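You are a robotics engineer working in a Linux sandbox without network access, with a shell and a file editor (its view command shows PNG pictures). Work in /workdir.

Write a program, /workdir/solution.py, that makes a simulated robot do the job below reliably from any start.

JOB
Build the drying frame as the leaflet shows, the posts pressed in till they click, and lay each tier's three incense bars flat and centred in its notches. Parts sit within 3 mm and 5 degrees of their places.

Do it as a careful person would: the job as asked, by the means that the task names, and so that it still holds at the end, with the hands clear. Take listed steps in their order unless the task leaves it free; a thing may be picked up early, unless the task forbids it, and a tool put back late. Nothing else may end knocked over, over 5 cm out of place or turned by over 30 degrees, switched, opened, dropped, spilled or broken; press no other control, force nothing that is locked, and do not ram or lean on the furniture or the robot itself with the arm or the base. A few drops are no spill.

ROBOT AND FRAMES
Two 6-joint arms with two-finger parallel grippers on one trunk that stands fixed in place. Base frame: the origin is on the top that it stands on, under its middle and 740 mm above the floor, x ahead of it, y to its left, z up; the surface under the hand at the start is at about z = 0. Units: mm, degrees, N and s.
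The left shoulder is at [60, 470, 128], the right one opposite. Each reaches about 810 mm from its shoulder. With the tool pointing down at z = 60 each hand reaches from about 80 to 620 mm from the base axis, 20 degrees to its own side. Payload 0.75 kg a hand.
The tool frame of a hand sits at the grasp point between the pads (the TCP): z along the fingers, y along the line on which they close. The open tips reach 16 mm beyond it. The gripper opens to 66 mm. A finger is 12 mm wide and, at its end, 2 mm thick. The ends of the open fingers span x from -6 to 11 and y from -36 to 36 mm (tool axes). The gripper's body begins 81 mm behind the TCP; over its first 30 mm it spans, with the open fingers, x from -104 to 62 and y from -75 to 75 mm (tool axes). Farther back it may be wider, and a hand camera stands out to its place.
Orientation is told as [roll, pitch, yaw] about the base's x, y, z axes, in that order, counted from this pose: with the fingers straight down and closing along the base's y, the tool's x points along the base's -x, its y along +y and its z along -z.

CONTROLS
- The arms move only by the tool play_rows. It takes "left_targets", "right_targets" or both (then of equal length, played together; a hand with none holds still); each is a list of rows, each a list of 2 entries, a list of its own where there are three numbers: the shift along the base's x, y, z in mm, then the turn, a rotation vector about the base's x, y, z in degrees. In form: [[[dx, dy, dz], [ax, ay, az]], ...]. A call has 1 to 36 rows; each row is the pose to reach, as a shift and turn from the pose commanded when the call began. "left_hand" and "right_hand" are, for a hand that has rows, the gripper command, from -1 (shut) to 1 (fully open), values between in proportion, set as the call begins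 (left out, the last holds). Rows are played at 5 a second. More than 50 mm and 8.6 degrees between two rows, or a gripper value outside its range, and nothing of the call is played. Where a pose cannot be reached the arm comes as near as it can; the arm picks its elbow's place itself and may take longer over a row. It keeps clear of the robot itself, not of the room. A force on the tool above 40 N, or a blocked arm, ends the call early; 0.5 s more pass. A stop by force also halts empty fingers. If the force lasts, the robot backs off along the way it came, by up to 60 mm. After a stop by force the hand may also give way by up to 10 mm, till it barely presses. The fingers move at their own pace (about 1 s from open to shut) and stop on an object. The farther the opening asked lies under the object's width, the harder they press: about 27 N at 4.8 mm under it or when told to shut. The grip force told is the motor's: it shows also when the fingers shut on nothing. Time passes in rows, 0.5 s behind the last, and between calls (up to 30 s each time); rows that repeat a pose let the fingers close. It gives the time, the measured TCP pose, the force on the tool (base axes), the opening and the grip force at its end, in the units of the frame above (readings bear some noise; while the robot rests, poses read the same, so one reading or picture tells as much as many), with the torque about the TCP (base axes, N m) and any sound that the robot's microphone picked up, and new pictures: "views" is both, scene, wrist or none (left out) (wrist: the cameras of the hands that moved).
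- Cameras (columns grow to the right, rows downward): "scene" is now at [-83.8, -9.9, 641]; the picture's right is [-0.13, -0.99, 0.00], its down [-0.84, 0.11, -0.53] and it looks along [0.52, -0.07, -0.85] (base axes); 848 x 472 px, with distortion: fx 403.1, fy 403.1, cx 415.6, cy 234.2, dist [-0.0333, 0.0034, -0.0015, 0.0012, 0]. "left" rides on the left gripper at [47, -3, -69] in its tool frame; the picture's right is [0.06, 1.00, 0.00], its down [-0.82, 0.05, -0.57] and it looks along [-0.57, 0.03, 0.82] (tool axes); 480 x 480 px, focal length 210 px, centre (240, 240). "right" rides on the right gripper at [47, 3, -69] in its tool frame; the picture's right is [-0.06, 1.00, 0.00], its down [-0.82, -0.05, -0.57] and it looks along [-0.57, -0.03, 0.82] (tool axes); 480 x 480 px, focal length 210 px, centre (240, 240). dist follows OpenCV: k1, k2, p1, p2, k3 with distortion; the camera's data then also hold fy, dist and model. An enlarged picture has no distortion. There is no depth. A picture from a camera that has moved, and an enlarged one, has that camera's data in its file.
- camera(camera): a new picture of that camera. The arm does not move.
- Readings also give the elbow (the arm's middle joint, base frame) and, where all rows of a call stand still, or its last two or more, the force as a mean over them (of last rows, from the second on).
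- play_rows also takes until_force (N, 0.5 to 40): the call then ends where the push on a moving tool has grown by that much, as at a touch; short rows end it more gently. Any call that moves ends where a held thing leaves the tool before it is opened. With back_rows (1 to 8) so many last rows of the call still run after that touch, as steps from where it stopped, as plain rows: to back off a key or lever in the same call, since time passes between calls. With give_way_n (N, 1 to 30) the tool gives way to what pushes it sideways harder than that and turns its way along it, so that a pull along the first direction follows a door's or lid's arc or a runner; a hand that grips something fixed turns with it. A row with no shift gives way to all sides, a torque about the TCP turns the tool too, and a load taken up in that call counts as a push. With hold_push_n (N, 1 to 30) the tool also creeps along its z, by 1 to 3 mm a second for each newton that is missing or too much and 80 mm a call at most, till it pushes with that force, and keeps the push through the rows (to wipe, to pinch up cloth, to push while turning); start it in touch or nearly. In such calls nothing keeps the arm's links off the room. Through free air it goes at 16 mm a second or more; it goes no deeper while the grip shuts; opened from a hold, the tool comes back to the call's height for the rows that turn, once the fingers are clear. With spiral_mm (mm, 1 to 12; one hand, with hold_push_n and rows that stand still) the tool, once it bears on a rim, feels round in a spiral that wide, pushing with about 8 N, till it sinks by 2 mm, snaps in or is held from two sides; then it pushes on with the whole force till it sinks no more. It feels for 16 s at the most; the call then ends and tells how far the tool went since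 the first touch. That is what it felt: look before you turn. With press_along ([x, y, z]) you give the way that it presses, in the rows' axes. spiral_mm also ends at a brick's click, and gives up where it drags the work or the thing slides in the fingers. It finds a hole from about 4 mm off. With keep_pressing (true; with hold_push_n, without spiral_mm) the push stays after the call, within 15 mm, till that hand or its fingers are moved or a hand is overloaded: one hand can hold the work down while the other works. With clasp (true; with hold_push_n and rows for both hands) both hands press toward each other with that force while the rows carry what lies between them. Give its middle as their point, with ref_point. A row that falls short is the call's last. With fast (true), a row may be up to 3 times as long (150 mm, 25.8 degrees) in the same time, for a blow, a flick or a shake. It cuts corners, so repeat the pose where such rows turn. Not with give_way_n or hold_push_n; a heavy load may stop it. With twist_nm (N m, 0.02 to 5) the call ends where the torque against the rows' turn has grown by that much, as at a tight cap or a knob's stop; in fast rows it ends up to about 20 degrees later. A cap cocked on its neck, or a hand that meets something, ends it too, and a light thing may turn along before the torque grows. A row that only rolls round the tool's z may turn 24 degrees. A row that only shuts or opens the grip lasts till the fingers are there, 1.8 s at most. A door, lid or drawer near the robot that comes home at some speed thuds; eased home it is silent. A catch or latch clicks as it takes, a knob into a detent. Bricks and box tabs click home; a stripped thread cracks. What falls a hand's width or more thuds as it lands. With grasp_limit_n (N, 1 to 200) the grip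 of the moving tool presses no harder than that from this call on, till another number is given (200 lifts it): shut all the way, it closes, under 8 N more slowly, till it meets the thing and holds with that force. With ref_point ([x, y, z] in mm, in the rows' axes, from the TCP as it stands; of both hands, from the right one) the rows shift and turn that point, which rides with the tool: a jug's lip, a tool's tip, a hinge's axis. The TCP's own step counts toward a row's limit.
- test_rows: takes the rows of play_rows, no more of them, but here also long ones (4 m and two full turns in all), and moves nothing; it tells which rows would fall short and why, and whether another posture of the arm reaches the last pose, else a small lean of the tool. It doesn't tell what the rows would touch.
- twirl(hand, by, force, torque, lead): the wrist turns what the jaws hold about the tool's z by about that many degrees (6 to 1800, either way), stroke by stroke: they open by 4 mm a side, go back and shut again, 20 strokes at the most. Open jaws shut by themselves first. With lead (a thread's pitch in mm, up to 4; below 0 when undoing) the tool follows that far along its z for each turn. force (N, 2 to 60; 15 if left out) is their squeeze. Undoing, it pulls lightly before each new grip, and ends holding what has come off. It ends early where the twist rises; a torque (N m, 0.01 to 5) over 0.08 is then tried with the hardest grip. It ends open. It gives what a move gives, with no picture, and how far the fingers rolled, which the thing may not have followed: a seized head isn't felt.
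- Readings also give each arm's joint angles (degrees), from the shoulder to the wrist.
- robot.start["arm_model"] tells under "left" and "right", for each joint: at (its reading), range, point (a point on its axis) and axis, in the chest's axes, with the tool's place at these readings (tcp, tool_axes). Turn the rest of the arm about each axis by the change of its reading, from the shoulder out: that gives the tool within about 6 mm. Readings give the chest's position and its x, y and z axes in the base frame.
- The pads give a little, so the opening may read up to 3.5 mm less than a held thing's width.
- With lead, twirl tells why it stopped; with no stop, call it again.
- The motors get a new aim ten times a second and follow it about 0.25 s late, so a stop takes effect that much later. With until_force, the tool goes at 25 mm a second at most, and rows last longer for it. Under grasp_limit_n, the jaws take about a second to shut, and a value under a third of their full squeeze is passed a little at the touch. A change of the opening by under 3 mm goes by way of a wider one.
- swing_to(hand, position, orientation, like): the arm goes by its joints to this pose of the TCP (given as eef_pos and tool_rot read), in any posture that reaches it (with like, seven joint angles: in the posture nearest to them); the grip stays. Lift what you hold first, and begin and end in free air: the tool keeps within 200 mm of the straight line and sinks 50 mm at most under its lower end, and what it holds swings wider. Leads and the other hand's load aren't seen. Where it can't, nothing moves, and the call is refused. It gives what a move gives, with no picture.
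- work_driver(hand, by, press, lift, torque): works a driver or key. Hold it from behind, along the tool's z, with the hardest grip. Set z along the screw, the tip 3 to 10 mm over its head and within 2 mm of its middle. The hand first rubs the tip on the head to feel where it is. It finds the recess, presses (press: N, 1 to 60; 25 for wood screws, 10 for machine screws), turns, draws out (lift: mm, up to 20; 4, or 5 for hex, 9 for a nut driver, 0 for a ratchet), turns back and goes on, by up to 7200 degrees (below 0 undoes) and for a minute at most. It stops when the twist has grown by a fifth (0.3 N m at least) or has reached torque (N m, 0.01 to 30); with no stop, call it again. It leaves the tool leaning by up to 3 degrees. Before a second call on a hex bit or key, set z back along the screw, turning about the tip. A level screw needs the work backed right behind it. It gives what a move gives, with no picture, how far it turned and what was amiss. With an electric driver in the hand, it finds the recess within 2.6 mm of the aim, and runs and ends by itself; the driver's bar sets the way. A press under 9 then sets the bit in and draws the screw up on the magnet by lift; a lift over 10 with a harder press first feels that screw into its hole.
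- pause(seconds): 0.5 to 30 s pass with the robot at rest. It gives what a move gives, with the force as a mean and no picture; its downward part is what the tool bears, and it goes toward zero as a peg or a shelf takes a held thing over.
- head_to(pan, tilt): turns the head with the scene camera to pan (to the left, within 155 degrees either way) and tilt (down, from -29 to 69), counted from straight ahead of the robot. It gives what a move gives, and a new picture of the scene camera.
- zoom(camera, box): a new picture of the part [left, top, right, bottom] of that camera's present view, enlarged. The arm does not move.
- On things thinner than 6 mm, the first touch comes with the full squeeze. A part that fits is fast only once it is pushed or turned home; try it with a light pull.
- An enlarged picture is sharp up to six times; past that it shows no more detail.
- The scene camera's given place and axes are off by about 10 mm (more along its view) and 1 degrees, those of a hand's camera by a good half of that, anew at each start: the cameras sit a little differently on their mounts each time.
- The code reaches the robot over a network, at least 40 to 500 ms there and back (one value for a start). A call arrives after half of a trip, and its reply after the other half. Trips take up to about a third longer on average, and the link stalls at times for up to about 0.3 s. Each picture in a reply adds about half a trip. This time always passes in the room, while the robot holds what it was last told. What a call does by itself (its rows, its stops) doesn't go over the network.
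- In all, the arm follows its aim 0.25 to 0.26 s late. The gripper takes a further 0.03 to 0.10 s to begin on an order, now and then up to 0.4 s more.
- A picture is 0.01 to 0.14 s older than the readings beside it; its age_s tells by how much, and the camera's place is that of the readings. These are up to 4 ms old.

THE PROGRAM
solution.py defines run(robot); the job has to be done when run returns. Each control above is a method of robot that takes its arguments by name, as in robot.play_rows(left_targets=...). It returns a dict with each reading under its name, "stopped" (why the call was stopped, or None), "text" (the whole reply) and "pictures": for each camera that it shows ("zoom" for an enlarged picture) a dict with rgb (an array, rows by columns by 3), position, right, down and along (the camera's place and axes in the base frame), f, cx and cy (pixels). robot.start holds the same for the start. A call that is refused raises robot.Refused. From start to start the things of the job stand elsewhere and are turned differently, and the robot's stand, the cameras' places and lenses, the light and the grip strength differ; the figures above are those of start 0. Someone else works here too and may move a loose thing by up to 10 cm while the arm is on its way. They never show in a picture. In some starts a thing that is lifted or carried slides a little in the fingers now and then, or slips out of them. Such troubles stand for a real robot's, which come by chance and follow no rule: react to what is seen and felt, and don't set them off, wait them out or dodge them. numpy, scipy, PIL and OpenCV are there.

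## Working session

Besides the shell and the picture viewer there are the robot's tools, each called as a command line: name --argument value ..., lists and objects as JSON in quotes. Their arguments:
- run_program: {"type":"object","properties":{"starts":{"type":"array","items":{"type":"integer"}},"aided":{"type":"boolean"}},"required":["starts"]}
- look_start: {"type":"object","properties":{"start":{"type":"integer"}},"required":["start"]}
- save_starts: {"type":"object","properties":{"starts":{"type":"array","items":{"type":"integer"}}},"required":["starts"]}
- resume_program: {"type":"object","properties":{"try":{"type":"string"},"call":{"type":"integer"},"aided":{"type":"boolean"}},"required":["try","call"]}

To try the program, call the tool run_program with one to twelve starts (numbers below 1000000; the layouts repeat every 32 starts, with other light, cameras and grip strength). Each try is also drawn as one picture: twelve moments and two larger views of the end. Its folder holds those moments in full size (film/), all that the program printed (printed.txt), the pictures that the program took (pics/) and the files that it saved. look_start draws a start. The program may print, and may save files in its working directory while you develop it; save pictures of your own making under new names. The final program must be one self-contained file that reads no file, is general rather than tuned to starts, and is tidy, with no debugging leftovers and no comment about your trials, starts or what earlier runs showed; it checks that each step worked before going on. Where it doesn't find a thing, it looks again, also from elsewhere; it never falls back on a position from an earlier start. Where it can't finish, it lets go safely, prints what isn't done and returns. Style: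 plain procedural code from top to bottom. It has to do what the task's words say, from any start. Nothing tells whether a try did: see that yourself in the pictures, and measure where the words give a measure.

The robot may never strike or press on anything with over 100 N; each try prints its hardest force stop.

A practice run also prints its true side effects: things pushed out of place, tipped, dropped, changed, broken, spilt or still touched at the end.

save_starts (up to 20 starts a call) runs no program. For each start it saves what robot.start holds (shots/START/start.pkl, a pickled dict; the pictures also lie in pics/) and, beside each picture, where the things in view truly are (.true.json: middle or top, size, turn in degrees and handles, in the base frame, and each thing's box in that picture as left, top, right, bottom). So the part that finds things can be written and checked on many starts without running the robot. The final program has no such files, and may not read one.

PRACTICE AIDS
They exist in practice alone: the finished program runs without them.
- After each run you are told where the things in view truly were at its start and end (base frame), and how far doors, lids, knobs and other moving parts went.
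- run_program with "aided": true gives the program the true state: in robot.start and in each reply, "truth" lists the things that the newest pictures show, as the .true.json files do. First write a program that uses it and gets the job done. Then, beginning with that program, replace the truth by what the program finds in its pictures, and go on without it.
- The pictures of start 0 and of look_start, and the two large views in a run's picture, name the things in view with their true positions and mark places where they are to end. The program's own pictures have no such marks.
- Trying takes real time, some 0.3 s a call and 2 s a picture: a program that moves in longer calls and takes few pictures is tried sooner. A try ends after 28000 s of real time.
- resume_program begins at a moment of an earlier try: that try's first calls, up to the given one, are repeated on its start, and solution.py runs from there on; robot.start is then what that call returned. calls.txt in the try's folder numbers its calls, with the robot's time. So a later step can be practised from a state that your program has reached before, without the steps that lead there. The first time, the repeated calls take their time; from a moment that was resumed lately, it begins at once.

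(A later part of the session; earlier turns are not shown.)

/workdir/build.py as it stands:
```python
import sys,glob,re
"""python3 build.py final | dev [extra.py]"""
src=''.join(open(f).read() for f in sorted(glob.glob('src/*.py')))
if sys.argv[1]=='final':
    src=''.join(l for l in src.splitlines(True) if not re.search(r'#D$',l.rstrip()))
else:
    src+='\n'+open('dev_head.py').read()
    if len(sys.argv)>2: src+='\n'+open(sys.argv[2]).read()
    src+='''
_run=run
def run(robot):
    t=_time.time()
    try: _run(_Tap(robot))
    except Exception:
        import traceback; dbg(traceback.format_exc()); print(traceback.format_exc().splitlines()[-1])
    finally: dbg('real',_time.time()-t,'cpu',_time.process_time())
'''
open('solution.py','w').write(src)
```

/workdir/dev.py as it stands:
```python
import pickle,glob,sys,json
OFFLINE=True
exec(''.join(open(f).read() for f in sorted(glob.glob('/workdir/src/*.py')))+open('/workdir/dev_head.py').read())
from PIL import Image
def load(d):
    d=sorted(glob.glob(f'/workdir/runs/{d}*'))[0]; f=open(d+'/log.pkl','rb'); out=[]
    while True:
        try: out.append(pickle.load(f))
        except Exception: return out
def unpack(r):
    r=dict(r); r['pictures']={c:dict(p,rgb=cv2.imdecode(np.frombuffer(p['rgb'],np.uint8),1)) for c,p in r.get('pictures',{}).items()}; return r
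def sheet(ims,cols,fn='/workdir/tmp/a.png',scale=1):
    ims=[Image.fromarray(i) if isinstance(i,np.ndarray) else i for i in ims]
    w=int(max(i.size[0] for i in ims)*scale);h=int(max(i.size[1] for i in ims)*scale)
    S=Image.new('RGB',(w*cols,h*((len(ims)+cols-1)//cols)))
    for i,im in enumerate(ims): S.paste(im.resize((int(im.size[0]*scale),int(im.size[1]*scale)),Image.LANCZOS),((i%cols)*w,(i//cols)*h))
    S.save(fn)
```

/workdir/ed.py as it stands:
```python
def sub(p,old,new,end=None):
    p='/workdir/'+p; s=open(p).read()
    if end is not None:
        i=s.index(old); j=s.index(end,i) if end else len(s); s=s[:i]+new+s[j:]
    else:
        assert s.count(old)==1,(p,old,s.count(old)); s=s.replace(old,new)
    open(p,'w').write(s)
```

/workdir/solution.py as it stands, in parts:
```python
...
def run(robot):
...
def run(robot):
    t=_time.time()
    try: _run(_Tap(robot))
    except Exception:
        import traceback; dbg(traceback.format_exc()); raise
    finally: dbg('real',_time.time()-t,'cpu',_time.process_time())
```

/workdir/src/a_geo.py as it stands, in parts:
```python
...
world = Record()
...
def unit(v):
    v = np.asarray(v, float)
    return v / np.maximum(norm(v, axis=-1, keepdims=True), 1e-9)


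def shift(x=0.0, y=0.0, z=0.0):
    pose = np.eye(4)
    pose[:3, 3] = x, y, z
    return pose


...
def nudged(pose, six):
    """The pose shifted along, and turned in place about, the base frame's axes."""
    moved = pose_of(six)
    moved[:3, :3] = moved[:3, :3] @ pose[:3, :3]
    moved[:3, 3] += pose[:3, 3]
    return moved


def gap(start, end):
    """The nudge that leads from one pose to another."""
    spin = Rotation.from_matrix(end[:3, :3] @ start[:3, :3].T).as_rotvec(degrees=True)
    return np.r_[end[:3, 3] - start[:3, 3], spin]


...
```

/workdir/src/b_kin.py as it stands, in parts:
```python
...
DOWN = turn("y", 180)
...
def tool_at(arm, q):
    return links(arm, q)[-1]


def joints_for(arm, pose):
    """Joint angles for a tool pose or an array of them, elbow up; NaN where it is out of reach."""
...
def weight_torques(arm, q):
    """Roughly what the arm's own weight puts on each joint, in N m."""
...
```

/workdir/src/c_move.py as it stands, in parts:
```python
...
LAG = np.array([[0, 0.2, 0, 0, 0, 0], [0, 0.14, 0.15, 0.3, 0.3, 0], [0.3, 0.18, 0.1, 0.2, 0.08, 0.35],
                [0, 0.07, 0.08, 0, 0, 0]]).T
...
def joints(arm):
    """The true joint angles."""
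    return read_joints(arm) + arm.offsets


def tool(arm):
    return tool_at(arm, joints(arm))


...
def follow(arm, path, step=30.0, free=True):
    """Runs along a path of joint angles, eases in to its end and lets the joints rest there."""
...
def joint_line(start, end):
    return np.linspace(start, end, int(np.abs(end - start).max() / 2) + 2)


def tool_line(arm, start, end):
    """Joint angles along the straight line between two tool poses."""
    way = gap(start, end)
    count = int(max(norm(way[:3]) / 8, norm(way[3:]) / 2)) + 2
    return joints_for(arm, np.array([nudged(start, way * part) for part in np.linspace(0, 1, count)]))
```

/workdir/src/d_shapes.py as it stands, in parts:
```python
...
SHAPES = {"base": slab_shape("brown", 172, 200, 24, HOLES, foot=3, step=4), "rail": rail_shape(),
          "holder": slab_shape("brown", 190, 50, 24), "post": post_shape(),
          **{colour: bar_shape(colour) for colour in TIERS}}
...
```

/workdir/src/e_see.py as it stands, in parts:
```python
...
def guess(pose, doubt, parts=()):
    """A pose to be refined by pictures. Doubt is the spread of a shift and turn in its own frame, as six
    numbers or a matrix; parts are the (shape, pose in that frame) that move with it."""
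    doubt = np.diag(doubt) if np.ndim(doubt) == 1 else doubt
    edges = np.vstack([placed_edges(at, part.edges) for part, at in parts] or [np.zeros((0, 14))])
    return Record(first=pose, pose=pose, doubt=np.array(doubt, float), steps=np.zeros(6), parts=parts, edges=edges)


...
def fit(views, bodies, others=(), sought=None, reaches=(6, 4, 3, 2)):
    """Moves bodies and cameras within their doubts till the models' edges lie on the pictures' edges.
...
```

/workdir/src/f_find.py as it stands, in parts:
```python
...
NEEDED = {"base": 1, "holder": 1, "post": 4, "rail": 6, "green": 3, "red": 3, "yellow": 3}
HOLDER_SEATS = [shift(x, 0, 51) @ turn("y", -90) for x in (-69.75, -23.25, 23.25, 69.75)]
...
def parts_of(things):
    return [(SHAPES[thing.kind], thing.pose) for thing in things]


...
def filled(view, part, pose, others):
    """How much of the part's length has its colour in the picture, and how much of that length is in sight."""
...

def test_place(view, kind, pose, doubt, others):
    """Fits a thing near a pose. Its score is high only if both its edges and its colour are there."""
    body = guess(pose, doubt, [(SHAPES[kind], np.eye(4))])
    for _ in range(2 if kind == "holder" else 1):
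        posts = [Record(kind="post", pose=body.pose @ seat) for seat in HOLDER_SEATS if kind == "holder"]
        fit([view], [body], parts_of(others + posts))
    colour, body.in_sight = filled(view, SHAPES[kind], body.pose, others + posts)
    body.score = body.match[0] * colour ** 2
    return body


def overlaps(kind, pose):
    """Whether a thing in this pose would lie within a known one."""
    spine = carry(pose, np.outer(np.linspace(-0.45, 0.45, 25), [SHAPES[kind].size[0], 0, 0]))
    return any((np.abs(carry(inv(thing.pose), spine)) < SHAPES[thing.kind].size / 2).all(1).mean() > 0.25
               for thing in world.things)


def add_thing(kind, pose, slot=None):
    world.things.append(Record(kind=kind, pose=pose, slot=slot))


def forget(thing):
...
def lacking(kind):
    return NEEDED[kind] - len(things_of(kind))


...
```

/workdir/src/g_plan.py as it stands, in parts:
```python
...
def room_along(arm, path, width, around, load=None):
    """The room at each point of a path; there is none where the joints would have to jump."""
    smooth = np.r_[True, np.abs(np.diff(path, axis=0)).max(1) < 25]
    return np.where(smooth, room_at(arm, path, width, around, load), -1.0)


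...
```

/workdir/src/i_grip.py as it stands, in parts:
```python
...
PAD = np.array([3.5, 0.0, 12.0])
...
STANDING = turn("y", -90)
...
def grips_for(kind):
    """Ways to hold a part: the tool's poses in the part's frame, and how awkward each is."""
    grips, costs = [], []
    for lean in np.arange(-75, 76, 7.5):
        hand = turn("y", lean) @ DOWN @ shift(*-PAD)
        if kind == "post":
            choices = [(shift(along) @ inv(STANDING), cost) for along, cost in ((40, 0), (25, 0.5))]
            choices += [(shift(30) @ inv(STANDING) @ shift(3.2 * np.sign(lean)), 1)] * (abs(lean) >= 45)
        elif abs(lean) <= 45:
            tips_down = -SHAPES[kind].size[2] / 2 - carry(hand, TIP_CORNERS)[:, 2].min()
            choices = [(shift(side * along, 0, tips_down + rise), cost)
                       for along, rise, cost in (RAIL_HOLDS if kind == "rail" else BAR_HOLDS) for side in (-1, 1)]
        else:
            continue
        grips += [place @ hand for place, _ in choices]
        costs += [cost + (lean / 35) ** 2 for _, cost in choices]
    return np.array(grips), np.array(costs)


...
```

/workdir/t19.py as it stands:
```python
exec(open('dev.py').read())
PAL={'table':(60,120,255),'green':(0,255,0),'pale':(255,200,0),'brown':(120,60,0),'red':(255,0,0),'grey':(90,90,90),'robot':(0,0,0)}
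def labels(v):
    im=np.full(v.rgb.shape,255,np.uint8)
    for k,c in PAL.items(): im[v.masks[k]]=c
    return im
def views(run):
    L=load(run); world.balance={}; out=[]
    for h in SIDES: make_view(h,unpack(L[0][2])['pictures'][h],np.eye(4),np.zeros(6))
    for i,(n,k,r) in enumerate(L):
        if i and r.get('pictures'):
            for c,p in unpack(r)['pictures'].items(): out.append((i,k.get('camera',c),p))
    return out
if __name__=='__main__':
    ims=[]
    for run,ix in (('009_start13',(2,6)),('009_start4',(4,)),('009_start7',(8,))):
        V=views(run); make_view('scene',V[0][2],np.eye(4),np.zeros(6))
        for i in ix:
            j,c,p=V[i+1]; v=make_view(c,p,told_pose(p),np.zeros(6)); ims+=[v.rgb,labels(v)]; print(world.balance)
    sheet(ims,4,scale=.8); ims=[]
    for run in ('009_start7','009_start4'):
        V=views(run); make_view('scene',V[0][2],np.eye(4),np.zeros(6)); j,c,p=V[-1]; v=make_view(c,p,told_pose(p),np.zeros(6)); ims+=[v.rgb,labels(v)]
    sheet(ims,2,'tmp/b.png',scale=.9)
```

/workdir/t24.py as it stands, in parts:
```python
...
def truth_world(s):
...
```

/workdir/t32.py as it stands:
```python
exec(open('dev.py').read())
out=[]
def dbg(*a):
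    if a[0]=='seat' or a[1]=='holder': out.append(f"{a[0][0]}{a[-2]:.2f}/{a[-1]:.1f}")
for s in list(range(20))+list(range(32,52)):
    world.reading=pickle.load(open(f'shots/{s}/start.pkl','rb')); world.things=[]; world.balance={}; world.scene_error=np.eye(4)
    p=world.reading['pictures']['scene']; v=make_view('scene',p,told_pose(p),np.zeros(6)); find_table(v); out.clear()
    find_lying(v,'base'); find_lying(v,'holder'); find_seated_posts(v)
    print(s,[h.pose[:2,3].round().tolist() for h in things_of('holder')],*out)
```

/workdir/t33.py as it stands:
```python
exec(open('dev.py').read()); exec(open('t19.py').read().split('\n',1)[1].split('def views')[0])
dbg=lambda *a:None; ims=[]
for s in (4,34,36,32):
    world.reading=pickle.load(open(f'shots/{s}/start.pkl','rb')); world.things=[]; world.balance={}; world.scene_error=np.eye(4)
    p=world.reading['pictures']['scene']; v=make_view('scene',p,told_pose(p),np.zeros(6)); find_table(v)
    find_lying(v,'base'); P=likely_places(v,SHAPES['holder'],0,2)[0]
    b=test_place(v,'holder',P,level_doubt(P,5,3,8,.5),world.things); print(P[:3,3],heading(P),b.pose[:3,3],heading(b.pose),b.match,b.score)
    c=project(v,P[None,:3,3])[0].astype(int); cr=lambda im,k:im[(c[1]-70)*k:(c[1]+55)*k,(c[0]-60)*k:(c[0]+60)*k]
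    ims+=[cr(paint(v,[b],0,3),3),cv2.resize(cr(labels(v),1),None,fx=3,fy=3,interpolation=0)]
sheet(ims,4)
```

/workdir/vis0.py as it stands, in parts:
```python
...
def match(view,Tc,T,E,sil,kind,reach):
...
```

View /workdir/tmp/a.png

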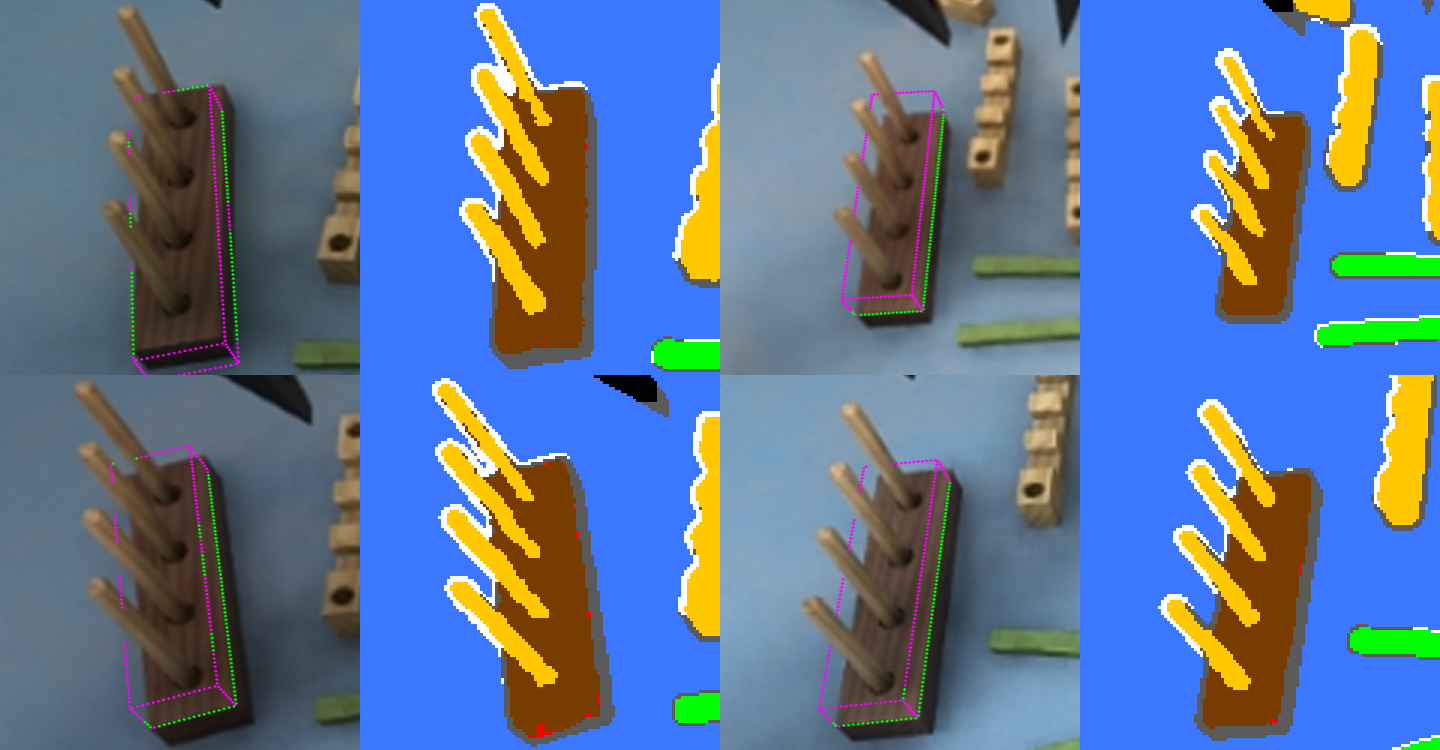

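```bash
cd /workdir; python3 - <<'EOF'
from ed import sub
sub('src/f_find.py','def test_place(','''def test_place(view, kind, pose, doubt, others):
    """Fits a thing near a pose. Its score is high only if both its edges and its colour are there."""
    if kind == "holder":
        return test_holder(view, pose, doubt, others)
    body = guess(pose, doubt, [(SHAPES[kind], np.eye(4))])
    fit([view], [body], parts_of(others))
    colour, body.in_sight = filled(view, SHAPES[kind], body.pose, others)
    body.score = body.match[0] * colour ** 2
    return body


def test_holder(view, pose, doubt, others):
    """The holder is dark and partly hidden by its posts, so these are fitted with it and its colour decides."""
    body = guess(pose, doubt, [(SHAPES["holder"], np.eye(4))] + [(SHAPES["post"], seat) for seat in HOLDER_SEATS])
    others = [thing for thing in others if thing.kind != "post"]
    fit([view], [body], parts_of(others))
    top = [filled(view, SHAPES["holder"], body.pose @ shift(0, side, 12), others) for side in (-15, 15)]
    body.score, body.in_sight = max(top)
    return body


''','def overlaps(')
EOF
python3 t32.py; python3 t33.py
```

```text
0 [[334.0, 283.0]] p1.00/1.0 s0.97/0.9 s0.97/0.9 s0.94/0.9 s0.76/0.9
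1 [[446.0, 253.0]] p0.92/1.0 s0.89/0.9 s0.95/0.9 s0.74/0.8 s0.00/0.0
2 [[333.0, 277.0]] p1.00/1.0 s0.96/0.9 s0.99/0.9 s0.97/0.9 s0.85/0.9
3 [[516.0, 294.0]] p0.88/1.0 s0.74/0.9 s0.43/0.9 s0.45/0.9 s0.45/0.9
4 [[340.0, 304.0]] p1.00/1.0 s0.95/0.9 s0.96/0.9 s0.99/0.9 s0.86/0.9
5 [[393.0, 274.0]] p0.88/1.0 s0.84/0.9 s0.85/0.9 s0.41/0.9 s0.45/0.9
6 [[384.0, 304.0]] p1.00/1.0 s0.95/0.9 s0.97/0.9 s0.81/0.9 s0.75/0.9
7 [[383.0, 269.0]] p1.00/1.0 s0.92/0.9 s0.77/0.9 s0.67/0.9 s0.61/0.9
8 [[431.0, 299.0]] p1.00/1.0 s0.97/0.9 s0.93/0.9 s0.95/0.9 s0.92/0.9
9 [[429.0, 187.0]] p1.00/1.0 s0.84/0.9 s0.94/0.9 s0.91/0.9 s0.82/0.9
10 [[435.0, 295.0]] p1.00/1.0 s0.71/0.9 s0.79/0.9 s0.63/0.9 s0.73/0.9
11 [[412.0, 220.0]] p1.00/1.0 s1.00/0.9 s0.96/0.9 s0.90/0.9 s0.99/0.9
12 [[425.0, 259.0]] p0.90/0.9 s0.97/0.9 s0.80/0.9 s0.57/0.5 s0.00/0.0
13 [[431.0, 266.0]] p0.92/1.0 s0.89/0.9 s0.96/0.9 s0.69/0.7 s0.00/0.0
14 [[531.0, 282.0]] p1.00/0.9 s0.81/0.9 s0.83/0.9 s0.82/0.9 s0.00/0.2
15 [[387.0, 333.0]] p1.00/1.0 s0.96/0.9 s0.86/0.9 s0.97/0.9 s0.95/0.9
16 [[305.0, 259.0]] p1.00/1.0 s0.95/0.9 s1.00/0.9 s0.96/0.9 s1.00/0.9
17 [[459.0, 324.0]] p1.00/1.0 s0.30/0.2 s0.76/0.9 s0.95/0.9 s0.95/0.9
18 [[396.0, 241.0]] p1.00/1.0 s0.89/0.9 s0.61/0.9 s0.63/0.5 s0.00/0.1
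19 [[254.0, 328.0]] p1.00/1.0 s0.92/0.9 s0.97/0.9 s1.00/0.9 s1.00/0.9
32 [[349.0, 302.0]] p1.00/1.0 s0.97/0.9 s0.89/0.9 s0.94/0.9 s0.97/0.9
33 [[436.0, 277.0]] p1.00/1.0 s0.86/0.9 s0.93/0.9 s0.57/0.6 s0.00/0.0
34 [[334.0, 283.0]] p1.00/1.0 s0.96/0.9 s0.93/0.9 s0.96/0.9 s0.71/0.9
35 [[491.0, 294.0]] p0.71/1.0 s0.60/0.9 s0.60/0.7 s0.36/0.9 s0.42/0.9
36 [[393.0, 332.0]] p1.00/1.0 s0.96/0.9 s0.96/0.9 s0.97/0.9 s0.99/0.9
37 [[378.0, 290.0]] p1.00/1.0 s0.95/0.9 s0.91/0.9 s0.95/0.9 s0.99/0.9
38 [[406.0, 297.0]] p1.00/1.0 s0.97/0.9 s0.96/0.9 s0.96/0.9 s0.99/0.9
39 [[392.0, 262.0]] p1.00/1.0 s0.91/0.9 s0.78/0.9 s0.95/0.9 s0.87/0.8
40 [[433.0, 285.0]] p1.00/1.0 s0.95/0.9 s0.92/0.9 s0.95/0.9 s0.95/0.9
41 [[424.0, 203.0]] p1.00/1.0 s0.70/0.5 s0.95/0.9 s1.00/0.9 s0.95/0.9
42 [[456.0, 314.0]] p1.00/1.0 s0.79/0.9 s0.76/0.9 s0.49/0.9 s0.71/0.9
43 [[434.0, 222.0]] p1.00/1.0 s1.00/0.9 s0.96/0.9 s0.95/0.9 s0.92/0.9
44 [[443.0, 282.0]] p1.00/1.0 s0.92/0.9 s0.95/0.9 s0.93/0.9 s0.93/0.9
45 [[404.0, 245.0]] p1.00/1.0 s0.93/0.9 s0.96/0.9 s0.85/0.9 s0.74/0.9
46 [[503.0, 283.0]] p1.00/0.6 s0.59/0.9 s0.76/0.8 s0.00/0.3 s0.00/0.0
47 [[389.0, 320.0]] p1.00/1.0 s0.87/0.9 s0.93/0.9 s0.92/0.9 s0.96/0.9
48 [[320.0, 258.0]] p1.00/1.0 s0.99/0.9 s1.00/0.9 s0.81/0.9 s0.79/0.9
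49 [[483.0, 321.0]] p1.00/1.0 s0.59/0.6 s0.42/0.5 s0.99/0.9 s0.95/0.9
50 [[459.0, 261.0]] p0.95/0.9 s0.41/0.9 s0.39/0.9 s0.48/0.9 s0.53/0.5
51 [[264.0, 313.0]] p1.00/1.0 s0.96/0.9 s1.00/0.9 s0.99/0.9 s0.97/0.9
[345.5 307.   12. ] 12.0 [350.64 311.55  -2.97] 10.356299876466114 [0.9] 1.0
[338.5 286.   12. ] 4.0 [344.18 289.13  -2.2 ] 3.7998394901541905 [0.92] 1.0
[398. 335.  12.] 8.0 [391.03 330.8   14.86] 8.633922888224715 [0.9] 1.0
[356.  303.5  12. ] 0.0 [347.27 301.02  14.91] 0.7765705319051261 [0.87] 1.0
```

View /workdir/tmp/a.png

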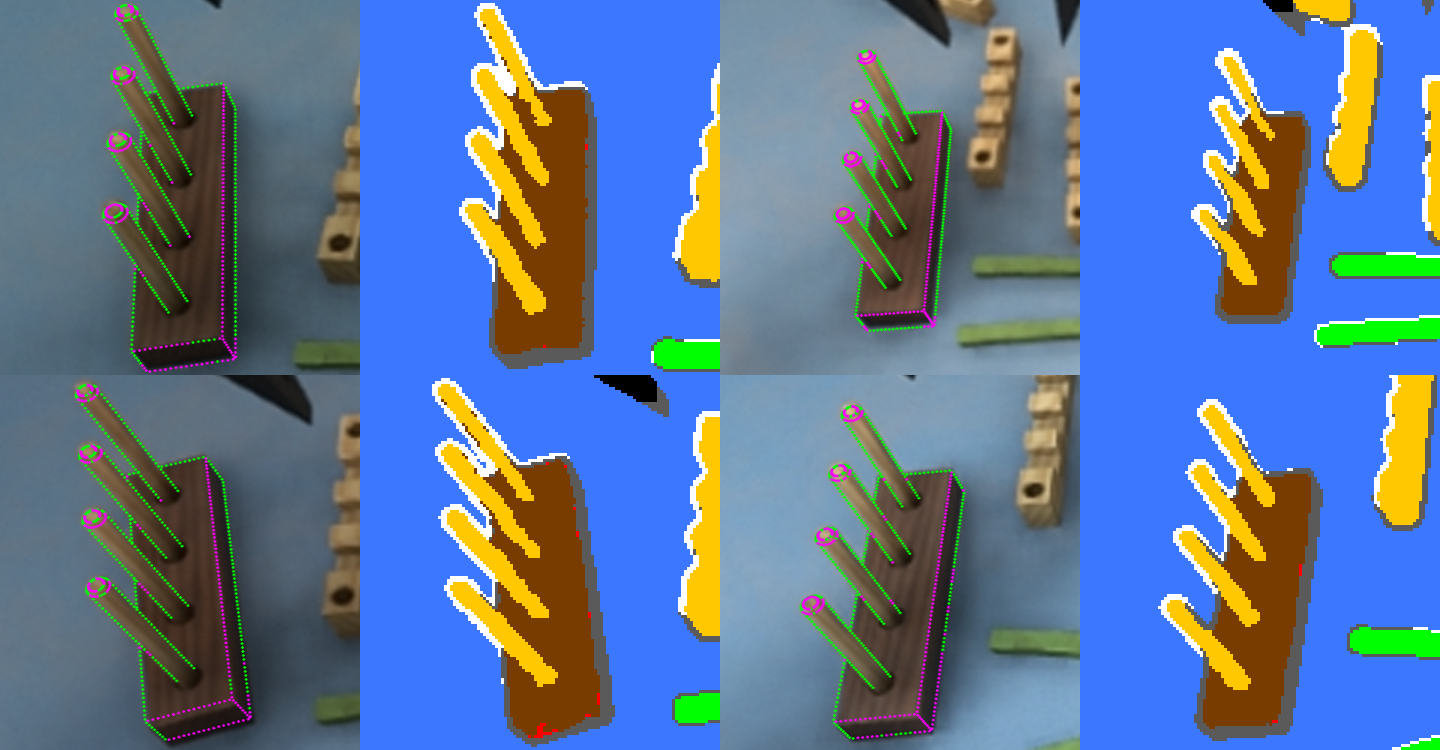

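```bash
cd /workdir; python3 - <<'EOF'
from ed import sub
sub('src/f_find.py','''    body = guess(pose, doubt, [(SHAPES["holder"], np.eye(4))] + [(SHAPES["post"], seat) for seat in HOLDER_SEATS])
    others = [thing for thing in others if thing.kind != "post"]
    fit([view], [body], parts_of(others))
''','''    parts = [(SHAPES["holder"], np.eye(4))] + [(SHAPES["post"], seat) for seat in HOLDER_SEATS]
    others = [thing for thing in others if thing.kind != "post"]
    bodies = [guess(pose @ shift(slide * norm(doubt[0])), doubt, parts) for slide in (0, -2, 2, -4, 4)]
    for body in bodies:
        fit([view], [body], parts_of(others))
    body = max(bodies, key=lambda each: each.match[0])
''')
EOF
python3 t32.py | awk '{print}' | grep -E 's0\.[0-5]./0\.9'; python3 build.py dev; python3 -c "
import ast;ast.parse(open('solution.py').read())"; python3 -m pyflakes solution.py 2>&1 | head
```

```text
42 [[456.0, 314.0]] p1.00/1.0 s0.78/0.9 s0.66/0.9 s0.49/0.9 s0.70/0.9
python3.13: No module named pyflakes
```

```bash
cd /workdir; cat > lint.py <<'EOF'
import ast,sys,builtins,symtable
src=open('solution.py').read(); top=symtable.symtable(src,'s','exec')
defined={s.get_name() for s in top.get_symbols() if s.is_assigned() or s.is_imported() or s.is_namespace()}; used=set()
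def walk(t):
    for s in t.get_symbols():
        if s.is_referenced() and (s.is_global() or t is top): used.add(s.get_name())
        if t is not top and t.get_type()=='function' and s.is_local() and s.is_assigned() and not s.is_referenced() and not s.is_parameter() and s.get_name()!='_' and not any(s.get_name() in [x.get_name() for x in c.get_symbols()] for c in t.get_children()): print('unused local',t.get_name(),s.get_name())
    for c in t.get_children(): walk(c)
walk(top)
print('undefined',used-defined-set(dir(builtins))); print('unused',defined-used)
print('long',[(i,len(l)) for i,l in enumerate(src.splitlines(),1) if len(l)>120] if len(sys.argv)>1 else '')
EOF
python3 lint.py
```

```text
unused local follow marks
unused local finger_shape points
unused local finger_shape faces
unused local make_view hue
unused local make_view strength
unused local likely_places across
unused local likely_places inside
unused local likely_places mean_over
unused local likely_places evidence
unused local test_holder parts
unused local arm_boxes frames
unused local way_between lasts
unused local grips_for tips_down
unused local table_costs around
unused local free_spots size
unused local plan_move grips
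unused local plan_move spot
undefined {'RESUME'}
unused {'wrapped', 'least_squares', 'bar_shape'}
long 
```

run_program --starts '[0,1,2,3,4,5]'

```text
start 0: the program ran to its end; ended at 152 s after 54 calls; force stops 0; side effects: none; picture: runs/016_start0/film.png
truly, at the start (base frame, mm): drying frame base middle [423.0, -32.0, 12.0], turned -84.0 degrees; notched rail middle [643.0, 349.0, 14.0], turned 27.0 degrees; notched rail middle [448.0, -185.0, 14.0], turned 9.0 degrees; fresh pine bar middle [224.0, 165.0, 6.0], turned -75.0 degrees; fresh pine bar middle [154.0, 282.0, 6.0], turned -93.0 degrees; fresh pine bar middle [289.0, 158.0, 6.0], turned -100.0 degrees; notched rail middle [401.0, 122.0, 14.0], turned -10.0 degrees; notched rail middle [391.0, -238.0, 14.0], turned 1.0 degrees; fresh rose bar middle [158.0, -51.0, 6.0], turned -79.0 degrees; fresh rose bar middle [81.0, -190.0, 6.0], turned -23.0 degrees; fresh rose bar middle [242.0, -60.0, 6.0], turned -75.0 degrees; notched rail middle [467.0, 212.0, 14.0], turned -1.0 degrees; notched rail middle [409.0, -308.0, 14.0], turned 0.0 degrees; fresh sandalwood bar middle [550.0, -397.0, 6.0], turned 5.0 degrees; fresh sandalwood bar middle [255.0, -287.0, 6.0], turned -89.0 degrees; fresh sandalwood bar middle [287.0, -245.0, 6.0], turned -90.0 degrees
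truly, at the end (base frame, mm): drying frame base middle [423.0, -32.0, 12.0], turned -84.0 degrees; notched rail middle [643.0, 349.0, 14.0], turned 27.0 degrees; notched rail middle [448.0, -185.0, 14.0], turned 9.0 degrees; fresh pine bar middle [224.0, 165.0, 6.0], turned -75.0 degrees; fresh pine bar middle [154.0, 282.0, 6.0], turned -93.0 degrees; fresh pine bar middle [289.0, 158.0, 6.0], turned -100.0 degrees; notched rail middle [401.0, 122.0, 14.0], turned -10.0 degrees; notched rail middle [391.0, -238.0, 14.0], turned 1.0 degrees; fresh rose bar middle [158.0, -51.0, 6.0], turned -79.0 degrees; fresh rose bar middle [81.0, -190.0, 6.0], turned -23.0 degrees; fresh rose bar middle [242.0, -60.0, 6.0], turned -75.0 degrees; notched rail middle [467.0, 212.0, 14.0], turned -1.0 degrees; notched rail middle [409.0, -308.0, 14.0], turned 0.0 degrees; fresh sandalwood bar middle [550.0, -397.0, 6.0], turned 5.0 degrees; fresh sandalwood bar middle [255.0, -287.0, 6.0], turned -89.0 degrees; fresh sandalwood bar middle [287.0, -245.0, 6.0], turned -90.0 degrees
TypeError: can't multiply sequence by non-int of type 'numpy.bool'

start 1: the program ran to its end; ended at 149 s after 54 calls; force stops 0; side effects: none; picture: runs/016_start1/film.png
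truly, at the start (base frame, mm): drying frame base middle [421.0, -43.0, 12.0], turned -80.0 degrees; notched rail middle [429.0, 104.0, 14.0], turned -4.0 degrees; notched rail middle [379.0, -194.0, 14.0], turned -2.0 degrees; fresh pine bar middle [134.0, 109.0, 6.0], turned 110.0 degrees; fresh pine bar middle [249.0, 214.0, 6.0], turned 93.0 degrees; fresh pine bar middle [299.0, 217.0, 6.0], turned -97.0 degrees; notched rail middle [423.0, 150.0, 14.0], turned -2.0 degrees; notched rail middle [433.0, -236.0, 14.0], turned -1.0 degrees; fresh rose bar middle [215.0, -20.0, 6.0], turned -92.0 degrees; fresh rose bar middle [93.0, -154.0, 6.0], turned 46.0 degrees; fresh rose bar middle [264.0, 29.0, 6.0], turned -99.0 degrees; notched rail middle [412.0, 200.0, 14.0], turned -3.0 degrees; notched rail middle [403.0, -290.0, 14.0], turned -6.0 degrees; fresh sandalwood bar middle [197.0, -288.0, 6.0], turned -81.0 degrees; fresh sandalwood bar middle [260.0, -339.0, 6.0], turned -91.0 degrees; fresh sandalwood bar middle [514.0, -400.0, 6.0], turned -145.0 degrees
truly, at the end (base frame, mm): drying frame base middle [421.0, -43.0, 12.0], turned -80.0 degrees; notched rail middle [429.0, 104.0, 14.0], turned -4.0 degrees; notched rail middle [379.0, -194.0, 14.0], turned -2.0 degrees; fresh pine bar middle [134.0, 109.0, 6.0], turned 110.0 degrees; fresh pine bar middle [249.0, 214.0, 6.0], turned 93.0 degrees; fresh pine bar middle [299.0, 217.0, 6.0], turned -97.0 degrees; notched rail middle [423.0, 150.0, 14.0], turned -2.0 degrees; notched rail middle [433.0, -236.0, 14.0], turned -1.0 degrees; fresh rose bar middle [215.0, -20.0, 6.0], turned -92.0 degrees; fresh rose bar middle [93.0, -154.0, 6.0], turned 46.0 degrees; fresh rose bar middle [264.0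, 29.0, 6.0], turned -99.0 degrees; notched rail middle [412.0, 200.0, 14.0], turned -3.0 degrees; notched rail middle [403.0, -290.0, 14.0], turned -6.0 degrees; fresh sandalwood bar middle [197.0, -288.0, 6.0], turned -81.0 degrees; fresh sandalwood bar middle [260.0, -339.0, 6.0], turned -91.0 degrees; fresh sandalwood bar middle [514.0, -400.0, 6.0], turned -145.0 degrees
TypeError: can't multiply sequence by non-int of type 'numpy.bool'

start 2: the program ran to its end; ended at 160 s after 54 calls; force stops 0; side effects: none; picture: runs/016_start2/film.png
truly, at the start (base frame, mm): drying frame base middle [408.0, -14.0, 12.0], turned -91.0 degrees; notched rail middle [596.0, 319.0, 14.0], turned -115.0 degrees; notched rail middle [420.0, -195.0, 14.0], turned 140.0 degrees; fresh pine bar middle [181.0, 264.0, 6.0], turned 93.0 degrees; fresh pine bar middle [241.0, 150.0, 6.0], turned -86.0 degrees; fresh pine bar middle [295.0, 146.0, 6.0], turned -91.0 degrees; notched rail middle [395.0, 149.0, 14.0], turned 6.0 degrees; notched rail middle [456.0, -379.0, 14.0], turned 166.0 degrees; fresh rose bar middle [172.0, 28.0, 6.0], turned -100.0 degrees; fresh rose bar middle [223.0, -60.0, 6.0], turned -91.0 degrees; fresh rose bar middle [270.0, -58.0, 6.0], turned -80.0 degrees; notched rail middle [451.0, 228.0, 14.0], turned 0.0 degrees; notched rail middle [462.0, -304.0, 14.0], turned 2.0 degrees; fresh sandalwood bar middle [21.0, -150.0, 6.0], turned 156.0 degrees; fresh sandalwood bar middle [157.0, -210.0, 6.0], turned -82.0 degrees; fresh sandalwood bar middle [318.0, -271.0, 6.0], turned -98.0 degrees
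truly, at the end (base frame, mm): drying frame base middle [408.0, -14.0, 12.0], turned -91.0 degrees; notched rail middle [596.0, 319.0, 14.0], turned -115.0 degrees; notched rail middle [420.0, -195.0, 14.0], turned 140.0 degrees; fresh pine bar middle [181.0, 264.0, 6.0], turned 93.0 degrees; fresh pine bar middle [241.0, 150.0, 6.0], turned -86.0 degrees; fresh pine bar middle [295.0, 146.0, 6.0], turned -91.0 degrees; notched rail middle [395.0, 149.0, 14.0], turned 6.0 degrees; notched rail middle [456.0, -379.0, 14.0], turned 166.0 degrees; fresh rose bar middle [172.0, 28.0, 6.0], turned -100.0 degrees; fresh rose bar middle [223.0, -60.0, 6.0], turned -91.0 degrees; fresh rose bar middle [270.0, -58.0, 6.0], turned -80.0 degrees; notched rail middle [451.0, 228.0, 14.0], turned 0.0 degrees; notched rail middle [462.0, -304.0, 14.0], turned 2.0 degrees; fresh sandalwood bar middle [21.0, -150.0, 6.0], turned 156.0 degrees; fresh sandalwood bar middle [157.0, -210.0, 6.0], turned -82.0 degrees; fresh sandalwood bar middle [318.0, -271.0, 6.0], turned -98.0 degrees
TypeError: can't multiply sequence by non-int of type 'numpy.bool'

start 3: the program ran to its end; ended at 149 s after 54 calls; force stops 0; side effects: none; picture: runs/016_start3/film.png
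truly, at the start (base frame, mm): drying frame base middle [421.0, -38.0, 12.0], turned -98.0 degrees; notched rail middle [387.0, 107.0, 14.0], turned -1.0 degrees; notched rail middle [378.0, -189.0, 14.0], turned -7.0 degrees; fresh pine bar middle [101.0, 216.0, 6.0], turned -59.0 degrees; fresh pine bar middle [401.0, 209.0, 6.0], turned 176.0 degrees; fresh pine bar middle [239.0, 178.0, 6.0], turned -57.0 degrees; notched rail middle [411.0, 148.0, 14.0], turned 0.0 degrees; notched rail middle [410.0, -242.0, 14.0], turned 0.0 degrees; fresh rose bar middle [189.0, 5.0, 6.0], turned -100.0 degrees; fresh rose bar middle [239.0, -56.0, 6.0], turned -90.0 degrees; fresh rose bar middle [299.0, -20.0, 6.0], turned -90.0 degrees; notched rail middle [519.0, 364.0, 14.0], turned 3.0 degrees; notched rail middle [457.0, -284.0, 14.0], turned -2.0 degrees; fresh sandalwood bar middle [187.0, -339.0, 6.0], turned 129.0 degrees; fresh sandalwood bar middle [128.0, -134.0, 6.0], turned 161.0 degrees; fresh sandalwood bar middle [393.0, -377.0, 6.0], turned 158.0 degrees
truly, at the end (base frame, mm): drying frame base middle [421.0, -38.0, 12.0], turned -98.0 degrees; notched rail middle [387.0, 107.0, 14.0], turned -1.0 degrees; notched rail middle [378.0, -189.0, 14.0], turned -7.0 degrees; fresh pine bar middle [101.0, 216.0, 6.0], turned -59.0 degrees; fresh pine bar middle [401.0, 209.0, 6.0], turned 176.0 degrees; fresh pine bar middle [239.0, 178.0, 6.0], turned -57.0 degrees; notched rail middle [411.0, 148.0, 14.0], turned 0.0 degrees; notched rail middle [410.0, -242.0, 14.0], turned 0.0 degrees; fresh rose bar middle [189.0, 5.0, 6.0], turned -100.0 degrees; fresh rose bar middle [239.0, -56.0, 6.0], turned -90.0 degrees; fresh rose bar middle [299.0, -20.0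, 6.0], turned -90.0 degrees; notched rail middle [519.0, 364.0, 14.0], turned 3.0 degrees; notched rail middle [457.0, -284.0, 14.0], turned -2.0 degrees; fresh sandalwood bar middle [187.0, -339.0, 6.0], turned 129.0 degrees; fresh sandalwood bar middle [128.0, -134.0, 6.0], turned 161.0 degrees; fresh sandalwood bar middle [393.0, -377.0, 6.0], turned 158.0 degrees
TypeError: can't multiply sequence by non-int of type 'numpy.bool'

start 4: the program ran to its end; ended at 161 s after 54 calls; force stops 0; side effects: none; picture: runs/016_start4/film.png
truly, at the start (base frame, mm): drying frame base middle [416.0, -33.0, 12.0], turned -87.0 degrees; notched rail middle [419.0, 108.0, 14.0], turned 0.0 degrees; notched rail middle [381.0, -186.0, 14.0], turned -2.0 degrees; fresh pine bar middle [65.0, 154.0, 6.0], turned -58.0 degrees; fresh pine bar middle [223.0, 164.0, 6.0], turned -73.0 degrees; fresh pine bar middle [289.0, 149.0, 6.0], turned -91.0 degrees; notched rail middle [410.0, 152.0, 14.0], turned 0.0 degrees; notched rail middle [110.0, -178.0, 14.0], turned 66.0 degrees; fresh rose bar middle [155.0, 7.0, 6.0], turned -83.0 degrees; fresh rose bar middle [245.0, -54.0, 6.0], turned -91.0 degrees; fresh rose bar middle [276.0, -32.0, 6.0], turned -90.0 degrees; notched rail middle [416.0, 208.0, 14.0], turned 178.0 degrees; notched rail middle [414.0, -274.0, 14.0], turned -172.0 degrees; fresh sandalwood bar middle [193.0, -267.0, 6.0], turned -102.0 degrees; fresh sandalwood bar middle [294.0, -352.0, 6.0], turned -82.0 degrees; fresh sandalwood bar middle [473.0, -387.0, 6.0], turned -177.0 degrees
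truly, at the end (base frame, mm): drying frame base middle [416.0, -33.0, 12.0], turned -87.0 degrees; notched rail middle [419.0, 108.0, 14.0], turned 0.0 degrees; notched rail middle [381.0, -186.0, 14.0], turned -2.0 degrees; fresh pine bar middle [65.0, 154.0, 6.0], turned -58.0 degrees; fresh pine bar middle [223.0, 164.0, 6.0], turned -73.0 degrees; fresh pine bar middle [289.0, 149.0, 6.0], turned -91.0 degrees; notched rail middle [410.0, 152.0, 14.0], turned 0.0 degrees; notched rail middle [110.0, -178.0, 14.0], turned 66.0 degrees; fresh rose bar middle [155.0, 7.0, 6.0], turned -83.0 degrees; fresh rose bar middle [245.0, -54.0, 6.0], turned -91.0 degrees; fresh rose bar middle [276.0, -32.0, 6.0], turned -90.0 degrees; notched rail middle [416.0, 208.0, 14.0], turned 178.0 degrees; notched rail middle [414.0, -274.0, 14.0], turned -172.0 degrees; fresh sandalwood bar middle [193.0, -267.0, 6.0], turned -102.0 degrees; fresh sandalwood bar middle [294.0, -352.0, 6.0], turned -82.0 degrees; fresh sandalwood bar middle [473.0, -387.0, 6.0], turned -177.0 degrees
TypeError: can't multiply sequence by non-int of type 'numpy.bool'

start 5: the program ran to its end; ended at 152 s after 53 calls; force stops 0; side effects: none; picture: runs/016_start5/film.png
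truly, at the start (base frame, mm): drying frame base middle [420.0, -52.0, 12.0], turned -86.0 degrees; notched rail middle [428.0, 86.0, 14.0], turned -5.0 degrees; notched rail middle [379.0, -191.0, 14.0], turned 1.0 degrees; fresh pine bar middle [243.0, 41.0, 6.0], turned -89.0 degrees; fresh pine bar middle [181.0, 220.0, 6.0], turned -89.0 degrees; fresh pine bar middle [287.0, 155.0, 6.0], turned -90.0 degrees; notched rail middle [389.0, 143.0, 14.0], turned 1.0 degrees; notched rail middle [503.0, -264.0, 14.0], turned -23.0 degrees; fresh rose bar middle [173.0, 2.0, 6.0], turned -70.0 degrees; fresh rose bar middle [65.0, 194.0, 6.0], turned -104.0 degrees; fresh rose bar middle [295.0, -36.0, 6.0], turned -89.0 degrees; notched rail middle [396.0, 358.0, 14.0], turned -176.0 degrees; notched rail middle [295.0, -409.0, 14.0], turned 155.0 degrees; fresh sandalwood bar middle [186.0, -234.0, 6.0], turned -88.0 degrees; fresh sandalwood bar middle [243.0, -240.0, 6.0], turned -79.0 degrees; fresh sandalwood bar middle [77.0, -133.0, 6.0], turned 92.0 degrees
truly, at the end (base frame, mm): drying frame base middle [420.0, -52.0, 12.0], turned -86.0 degrees; notched rail middle [428.0, 86.0, 14.0], turned -5.0 degrees; notched rail middle [379.0, -191.0, 14.0], turned 1.0 degrees; fresh pine bar middle [243.0, 41.0, 6.0], turned -89.0 degrees; fresh pine bar middle [181.0, 220.0, 6.0], turned -89.0 degrees; fresh pine bar middle [287.0, 155.0, 6.0], turned -90.0 degrees; notched rail middle [389.0, 143.0, 14.0], turned 1.0 degrees; notched rail middle [503.0, -264.0, 14.0], turned -23.0 degrees; fresh rose bar middle [173.0, 2.0, 6.0], turned -70.0 degrees; fresh rose bar middle [65.0, 194.0, 6.0], turned -104.0 degrees; fresh rose bar middle [295.0, -36.0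, 6.0], turned -89.0 degrees; notched rail middle [396.0, 358.0, 14.0], turned -176.0 degrees; notched rail middle [295.0, -409.0, 14.0], turned 155.0 degrees; fresh sandalwood bar middle [186.0, -234.0, 6.0], turned -88.0 degrees; fresh sandalwood bar middle [243.0, -240.0, 6.0], turned -79.0 degrees; fresh sandalwood bar middle [77.0, -133.0, 6.0], turned 92.0 degrees
TypeError: can't multiply sequence by non-int of type 'numpy.bool'
```

```bash
cd /workdir; python3 - <<'EOF'
from ed import sub
sub('src/i_grip.py','''            choices += [(shift(30) @ inv(STANDING) @ shift(3.2 * np.sign(lean)), 1)] * (abs(lean) >= 45)
''','''            if abs(lean) >= 45:
                choices.append((shift(30) @ inv(STANDING) @ shift(-3.2 * np.sign(lean)), 1))
''')
EOF
cat > mock.py <<'EOF'
"""kinematic stand-in for the robot: catches python errors in planning and handling"""
exec(open('t24.py').read().split("if __name__")[0])
QUIET=True; _dbg=dbg
def dbg(*a):
    if not QUIET or a[0] in('plan','MISHAP','turn'): _dbg(*a)
snap=lambda *a:None
class Mock:
    class Refused(Exception): pass
    def __init__(s):
        s.r=dict(world.reading); s.cmd={a.name:a.command for a in world.arms}; s.n=0
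    def play_rows(s,**k):
        s.n+=1; s.r=dict(s.r,stopped=None,heard='snap')
        for a in world.arms:
            n=a.name
            if n+'_targets' in k:
                rows=np.array(k[n+'_targets']).reshape(-1,6); assert np.isfinite(rows).all() and len(rows)<=36
                P=[s.cmd[n]]+[nudged(s.cmd[n],r) for r in rows]
                for p,q in zip(P,P[1:]): g=gap(p,q); assert norm(g[:3])<50 and norm(g[3:])<8.6,g
                s.cmd[n]=P[-1]; s.r['time_s']=round(s.r['time_s']+len(rows)/5+1,1)
                q=joints_for(a,P[-1]); q=q+LAG[:,0]+LAG[:,1]*weight_torques(a,q); assert np.isfinite(q).all(); T=tool_at(a,q)
                s.r[n+'_eef_pos']=T[:3,3]; s.r[n+'_tool_rot']=Rotation.from_matrix((T@inv(DOWN))[:3,:3]).as_euler('xyz',degrees=True)
                s.r[n+'_joint angles']=np.insert(q*([-1,1,1,-1,1,-1] if n=='left' else 1),2,0)
                if n+'_hand' in k:
                    w=(k[n+'_hand']+1)*33
                    for t in world.things:
                        o=inv(t.pose)@T@shift(*PAD); h=SHAPES[t.kind].size/2
                        if t is a.load: w=max(w,2*h[1]-1)
                        elif (np.abs(o[:3,3])<h+2).all(): w=max(w,(2*h[1] if t.kind=='post' else 2*h@np.abs(o[:3,1]))-1)
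                    s.r[n+'_width']=w
        return s.r
def fit(views,bodies,others=(),sought=None):
    for b in bodies: b.match=np.ones(len(views)); b.shown=np.ones(len(views))*100
def search(*a): pass
def filled(*a): return 1,1
def hand_view(arm): return Record(eye=guess(tool(arm)@arm.mount,np.zeros(6)))
def scene_view(*a): return Record(eye=guess(np.eye(4),np.zeros(6)))
def survey(): pass
def setup(s):
    truth_world(s); world.robot=Mock(); world.random=np.random.default_rng(0); world.snapped=False; world.mishaps=0
    for a in world.arms: a.parked=True; follow(a,joint_line(joints(a),a.rest))
    for k in NEEDED:
        if lacking(k): print('lacks',k,lacking(k))
if __name__=='__main__':
    for s in map(int,sys.argv[1:]):
        setup(s); t=time.time()
        wake_up=lambda r:None; get_bearings=lambda:None
        run(None); print(s,'calls',world.robot.n,'cpu',time.time()-t)
EOF
python3 mock.py 2 2>&1 | cut -c1-160
```

```text
[0 8.0] plan post left 1.59 [265.42 274.13  63.  ] [ 47.39   0.   -10.08] [-0.79  0.    0.61] 36.00 True [ 63. -60.  52.]
[0 60.0] plan post left 0.51 [311.81 277.38  63.  ] [49.75  0.   -7.83] [-0.92  0.    0.38] 36.00 True [-63. -60.  52.]
[0 102.6] plan post left 0.51 [358.19 280.62  63.  ] [50.69  0.   -6.49] [-0.97  0.    0.26] 36.00 True [63. 60. 52.]
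[0 154.0] plan post left 0.43 [404.58 283.87  63.  ] [50.69  0.   -6.49] [-0.97  0.    0.26] 36.00 True [-63.  60.  52.]
[0 194.4] plan rail right 0.95 [ 420. -195.   14.] [22.04  0.    9.39] [-0.13  0.   -0.99] 46.00 True [  0. -60.  26.]
[0 244.6] plan rail left 1.71 [596. 319.  14.] [20.5  0.   9. ] [ 0.  0. -1.] 46.00 True [ 0. 60. 26.]
[0 292.2] plan green left 0.68 [241.  150.    5.5] [10.49  0.   12.99] [-0.26  0.   -0.97] 39.00 True [ 0.   0.  32.5]
[0 336.0] plan green left 2.13 [181.  264.    5.5] [ 7.5  0.  12.5] [ 0.  0. -1.] 39.00 True [-34.    0.   32.5]
Mishap: there is no free way to that place
[0 353.8] MISHAP there is no free way to that place
[0 362.4] plan green left 13.85 [295.  146.    5.5] [33.04  0.   12.89] [-0.13  0.   -0.99] 39.00 False [135.  125.    5.5]
[0 399.4] plan green left 2.34 [135.  125.    5.5] [ 1.04  0.   12.89] [-0.13  0.   -0.99] 39.00 True [-34.    0.   32.5]
Mishap: no green is in sight
[0 443.8] MISHAP no green is in sight
Mishap: no green is in sight
[0 443.8] MISHAP no green is in sight
Mishap: no green is in sight
[0 443.8] MISHAP no green is in sight
Mishap: no green is in sight
[0 443.8] MISHAP no green is in sight
Mishap: no green is in sight
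[0 443.8] MISHAP no green is in sight
Mishap: no green is in sight
[0 443.8] MISHAP no green is in sight
Mishap: no green is in sight
[0 443.8] MISHAP no green is in sight
Mishap: no green is in sight
[0 443.8] MISHAP no green is in sight
Not done: the green bars, the rails of tier 2, the red bars, the rails of tier 3, the yellow bars
2 calls 156 cpu 38.32453155517578
```

```bash
cd /workdir; cat > t34.py <<'EOF'
exec(open('mock.py').read().split("if __name__=='__main__':\n    for s")[0])
_wo=way_out
def way_out(arm,pose,width,around,load=None):
    r=_wo(arm,pose,width,around,load)
    if r is None:
        print('FAIL',arm.name,pose[:3,3],pose[:3,2],joints_for(arm,pose))
        home, up = unit((arm.shoulder - pose[:3, 3]) * [1, 1, 0]), np.array([0, 0, 1.0])
        for way in unit([up, -pose[:3, 2], up + 0.5 * home, up + 1.5 * home, 0.3 * up + home]):
            path = tool_line(arm, pose, shift(*200 * way) @ pose); print(room_along(arm, path, width, around, load).round(), path[-1])
        sys.exit()
    return r
setup(2); wake_up=lambda r:None; get_bearings=lambda:None; run(None)
EOF
python3 t34.py | tail -7 | cut -c1-250
```

```text
[0 336.0] plan green left 2.13 [181.  264.    5.5] [ 7.5  0.  12.5] [ 0.  0. -1.] 39.00 True [-34.    0.   32.5]
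FAIL left [374.14  -5.89  84.98] [ 0.  0. -1.] [ -56.57   50.97   36.33    0.     92.69 -145.57]
[13. 13. 13. 14. 14. -1. -1. -1. -1. -1. -1. -1. -1. -1. -1. -1. -1. -1. -1. -1. -1. -1. -1. -1. -1. -1. -1.] [-56.57    nan    nan    nan    nan    nan]
[13. 13. 13. 14. 14. -1. -1. -1. -1. -1. -1. -1. -1. -1. -1. -1. -1. -1. -1. -1. -1. -1. -1. -1. -1. -1. -1.] [-56.57    nan    nan    nan    nan    nan]
[ 13.  10.  10.   8.   6.   4.   2.  -0.   6.  13.  21.  28.  30.  30.  30.  30.  30.  30.  26.  22.  17.  12.   7.   1.  -4. -10.] [ -56.57   29.42   40.39    0.    110.19 -145.57]
[ 13.   8.   6.   3.  -0.  -4.  -8. -11. -15. -11.  -8.  -4.   0.   4.   9.  13.  17.  22.  26.  30.  30.  30.  30.  30.  30.  30.  30.] [ -56.57    8.74   85.04    0.     86.22 -145.57]
[ 13.   7.   2.   1.  -3.  -8. -12. -14.  -9. -10. -10.  -3.   4.   7.  11.  18.  25.  30.  30.  30.  30.  30.  30.  30.  30.  30.] [ -56.57    5.71   99.44    0.     74.85 -145.57]
```

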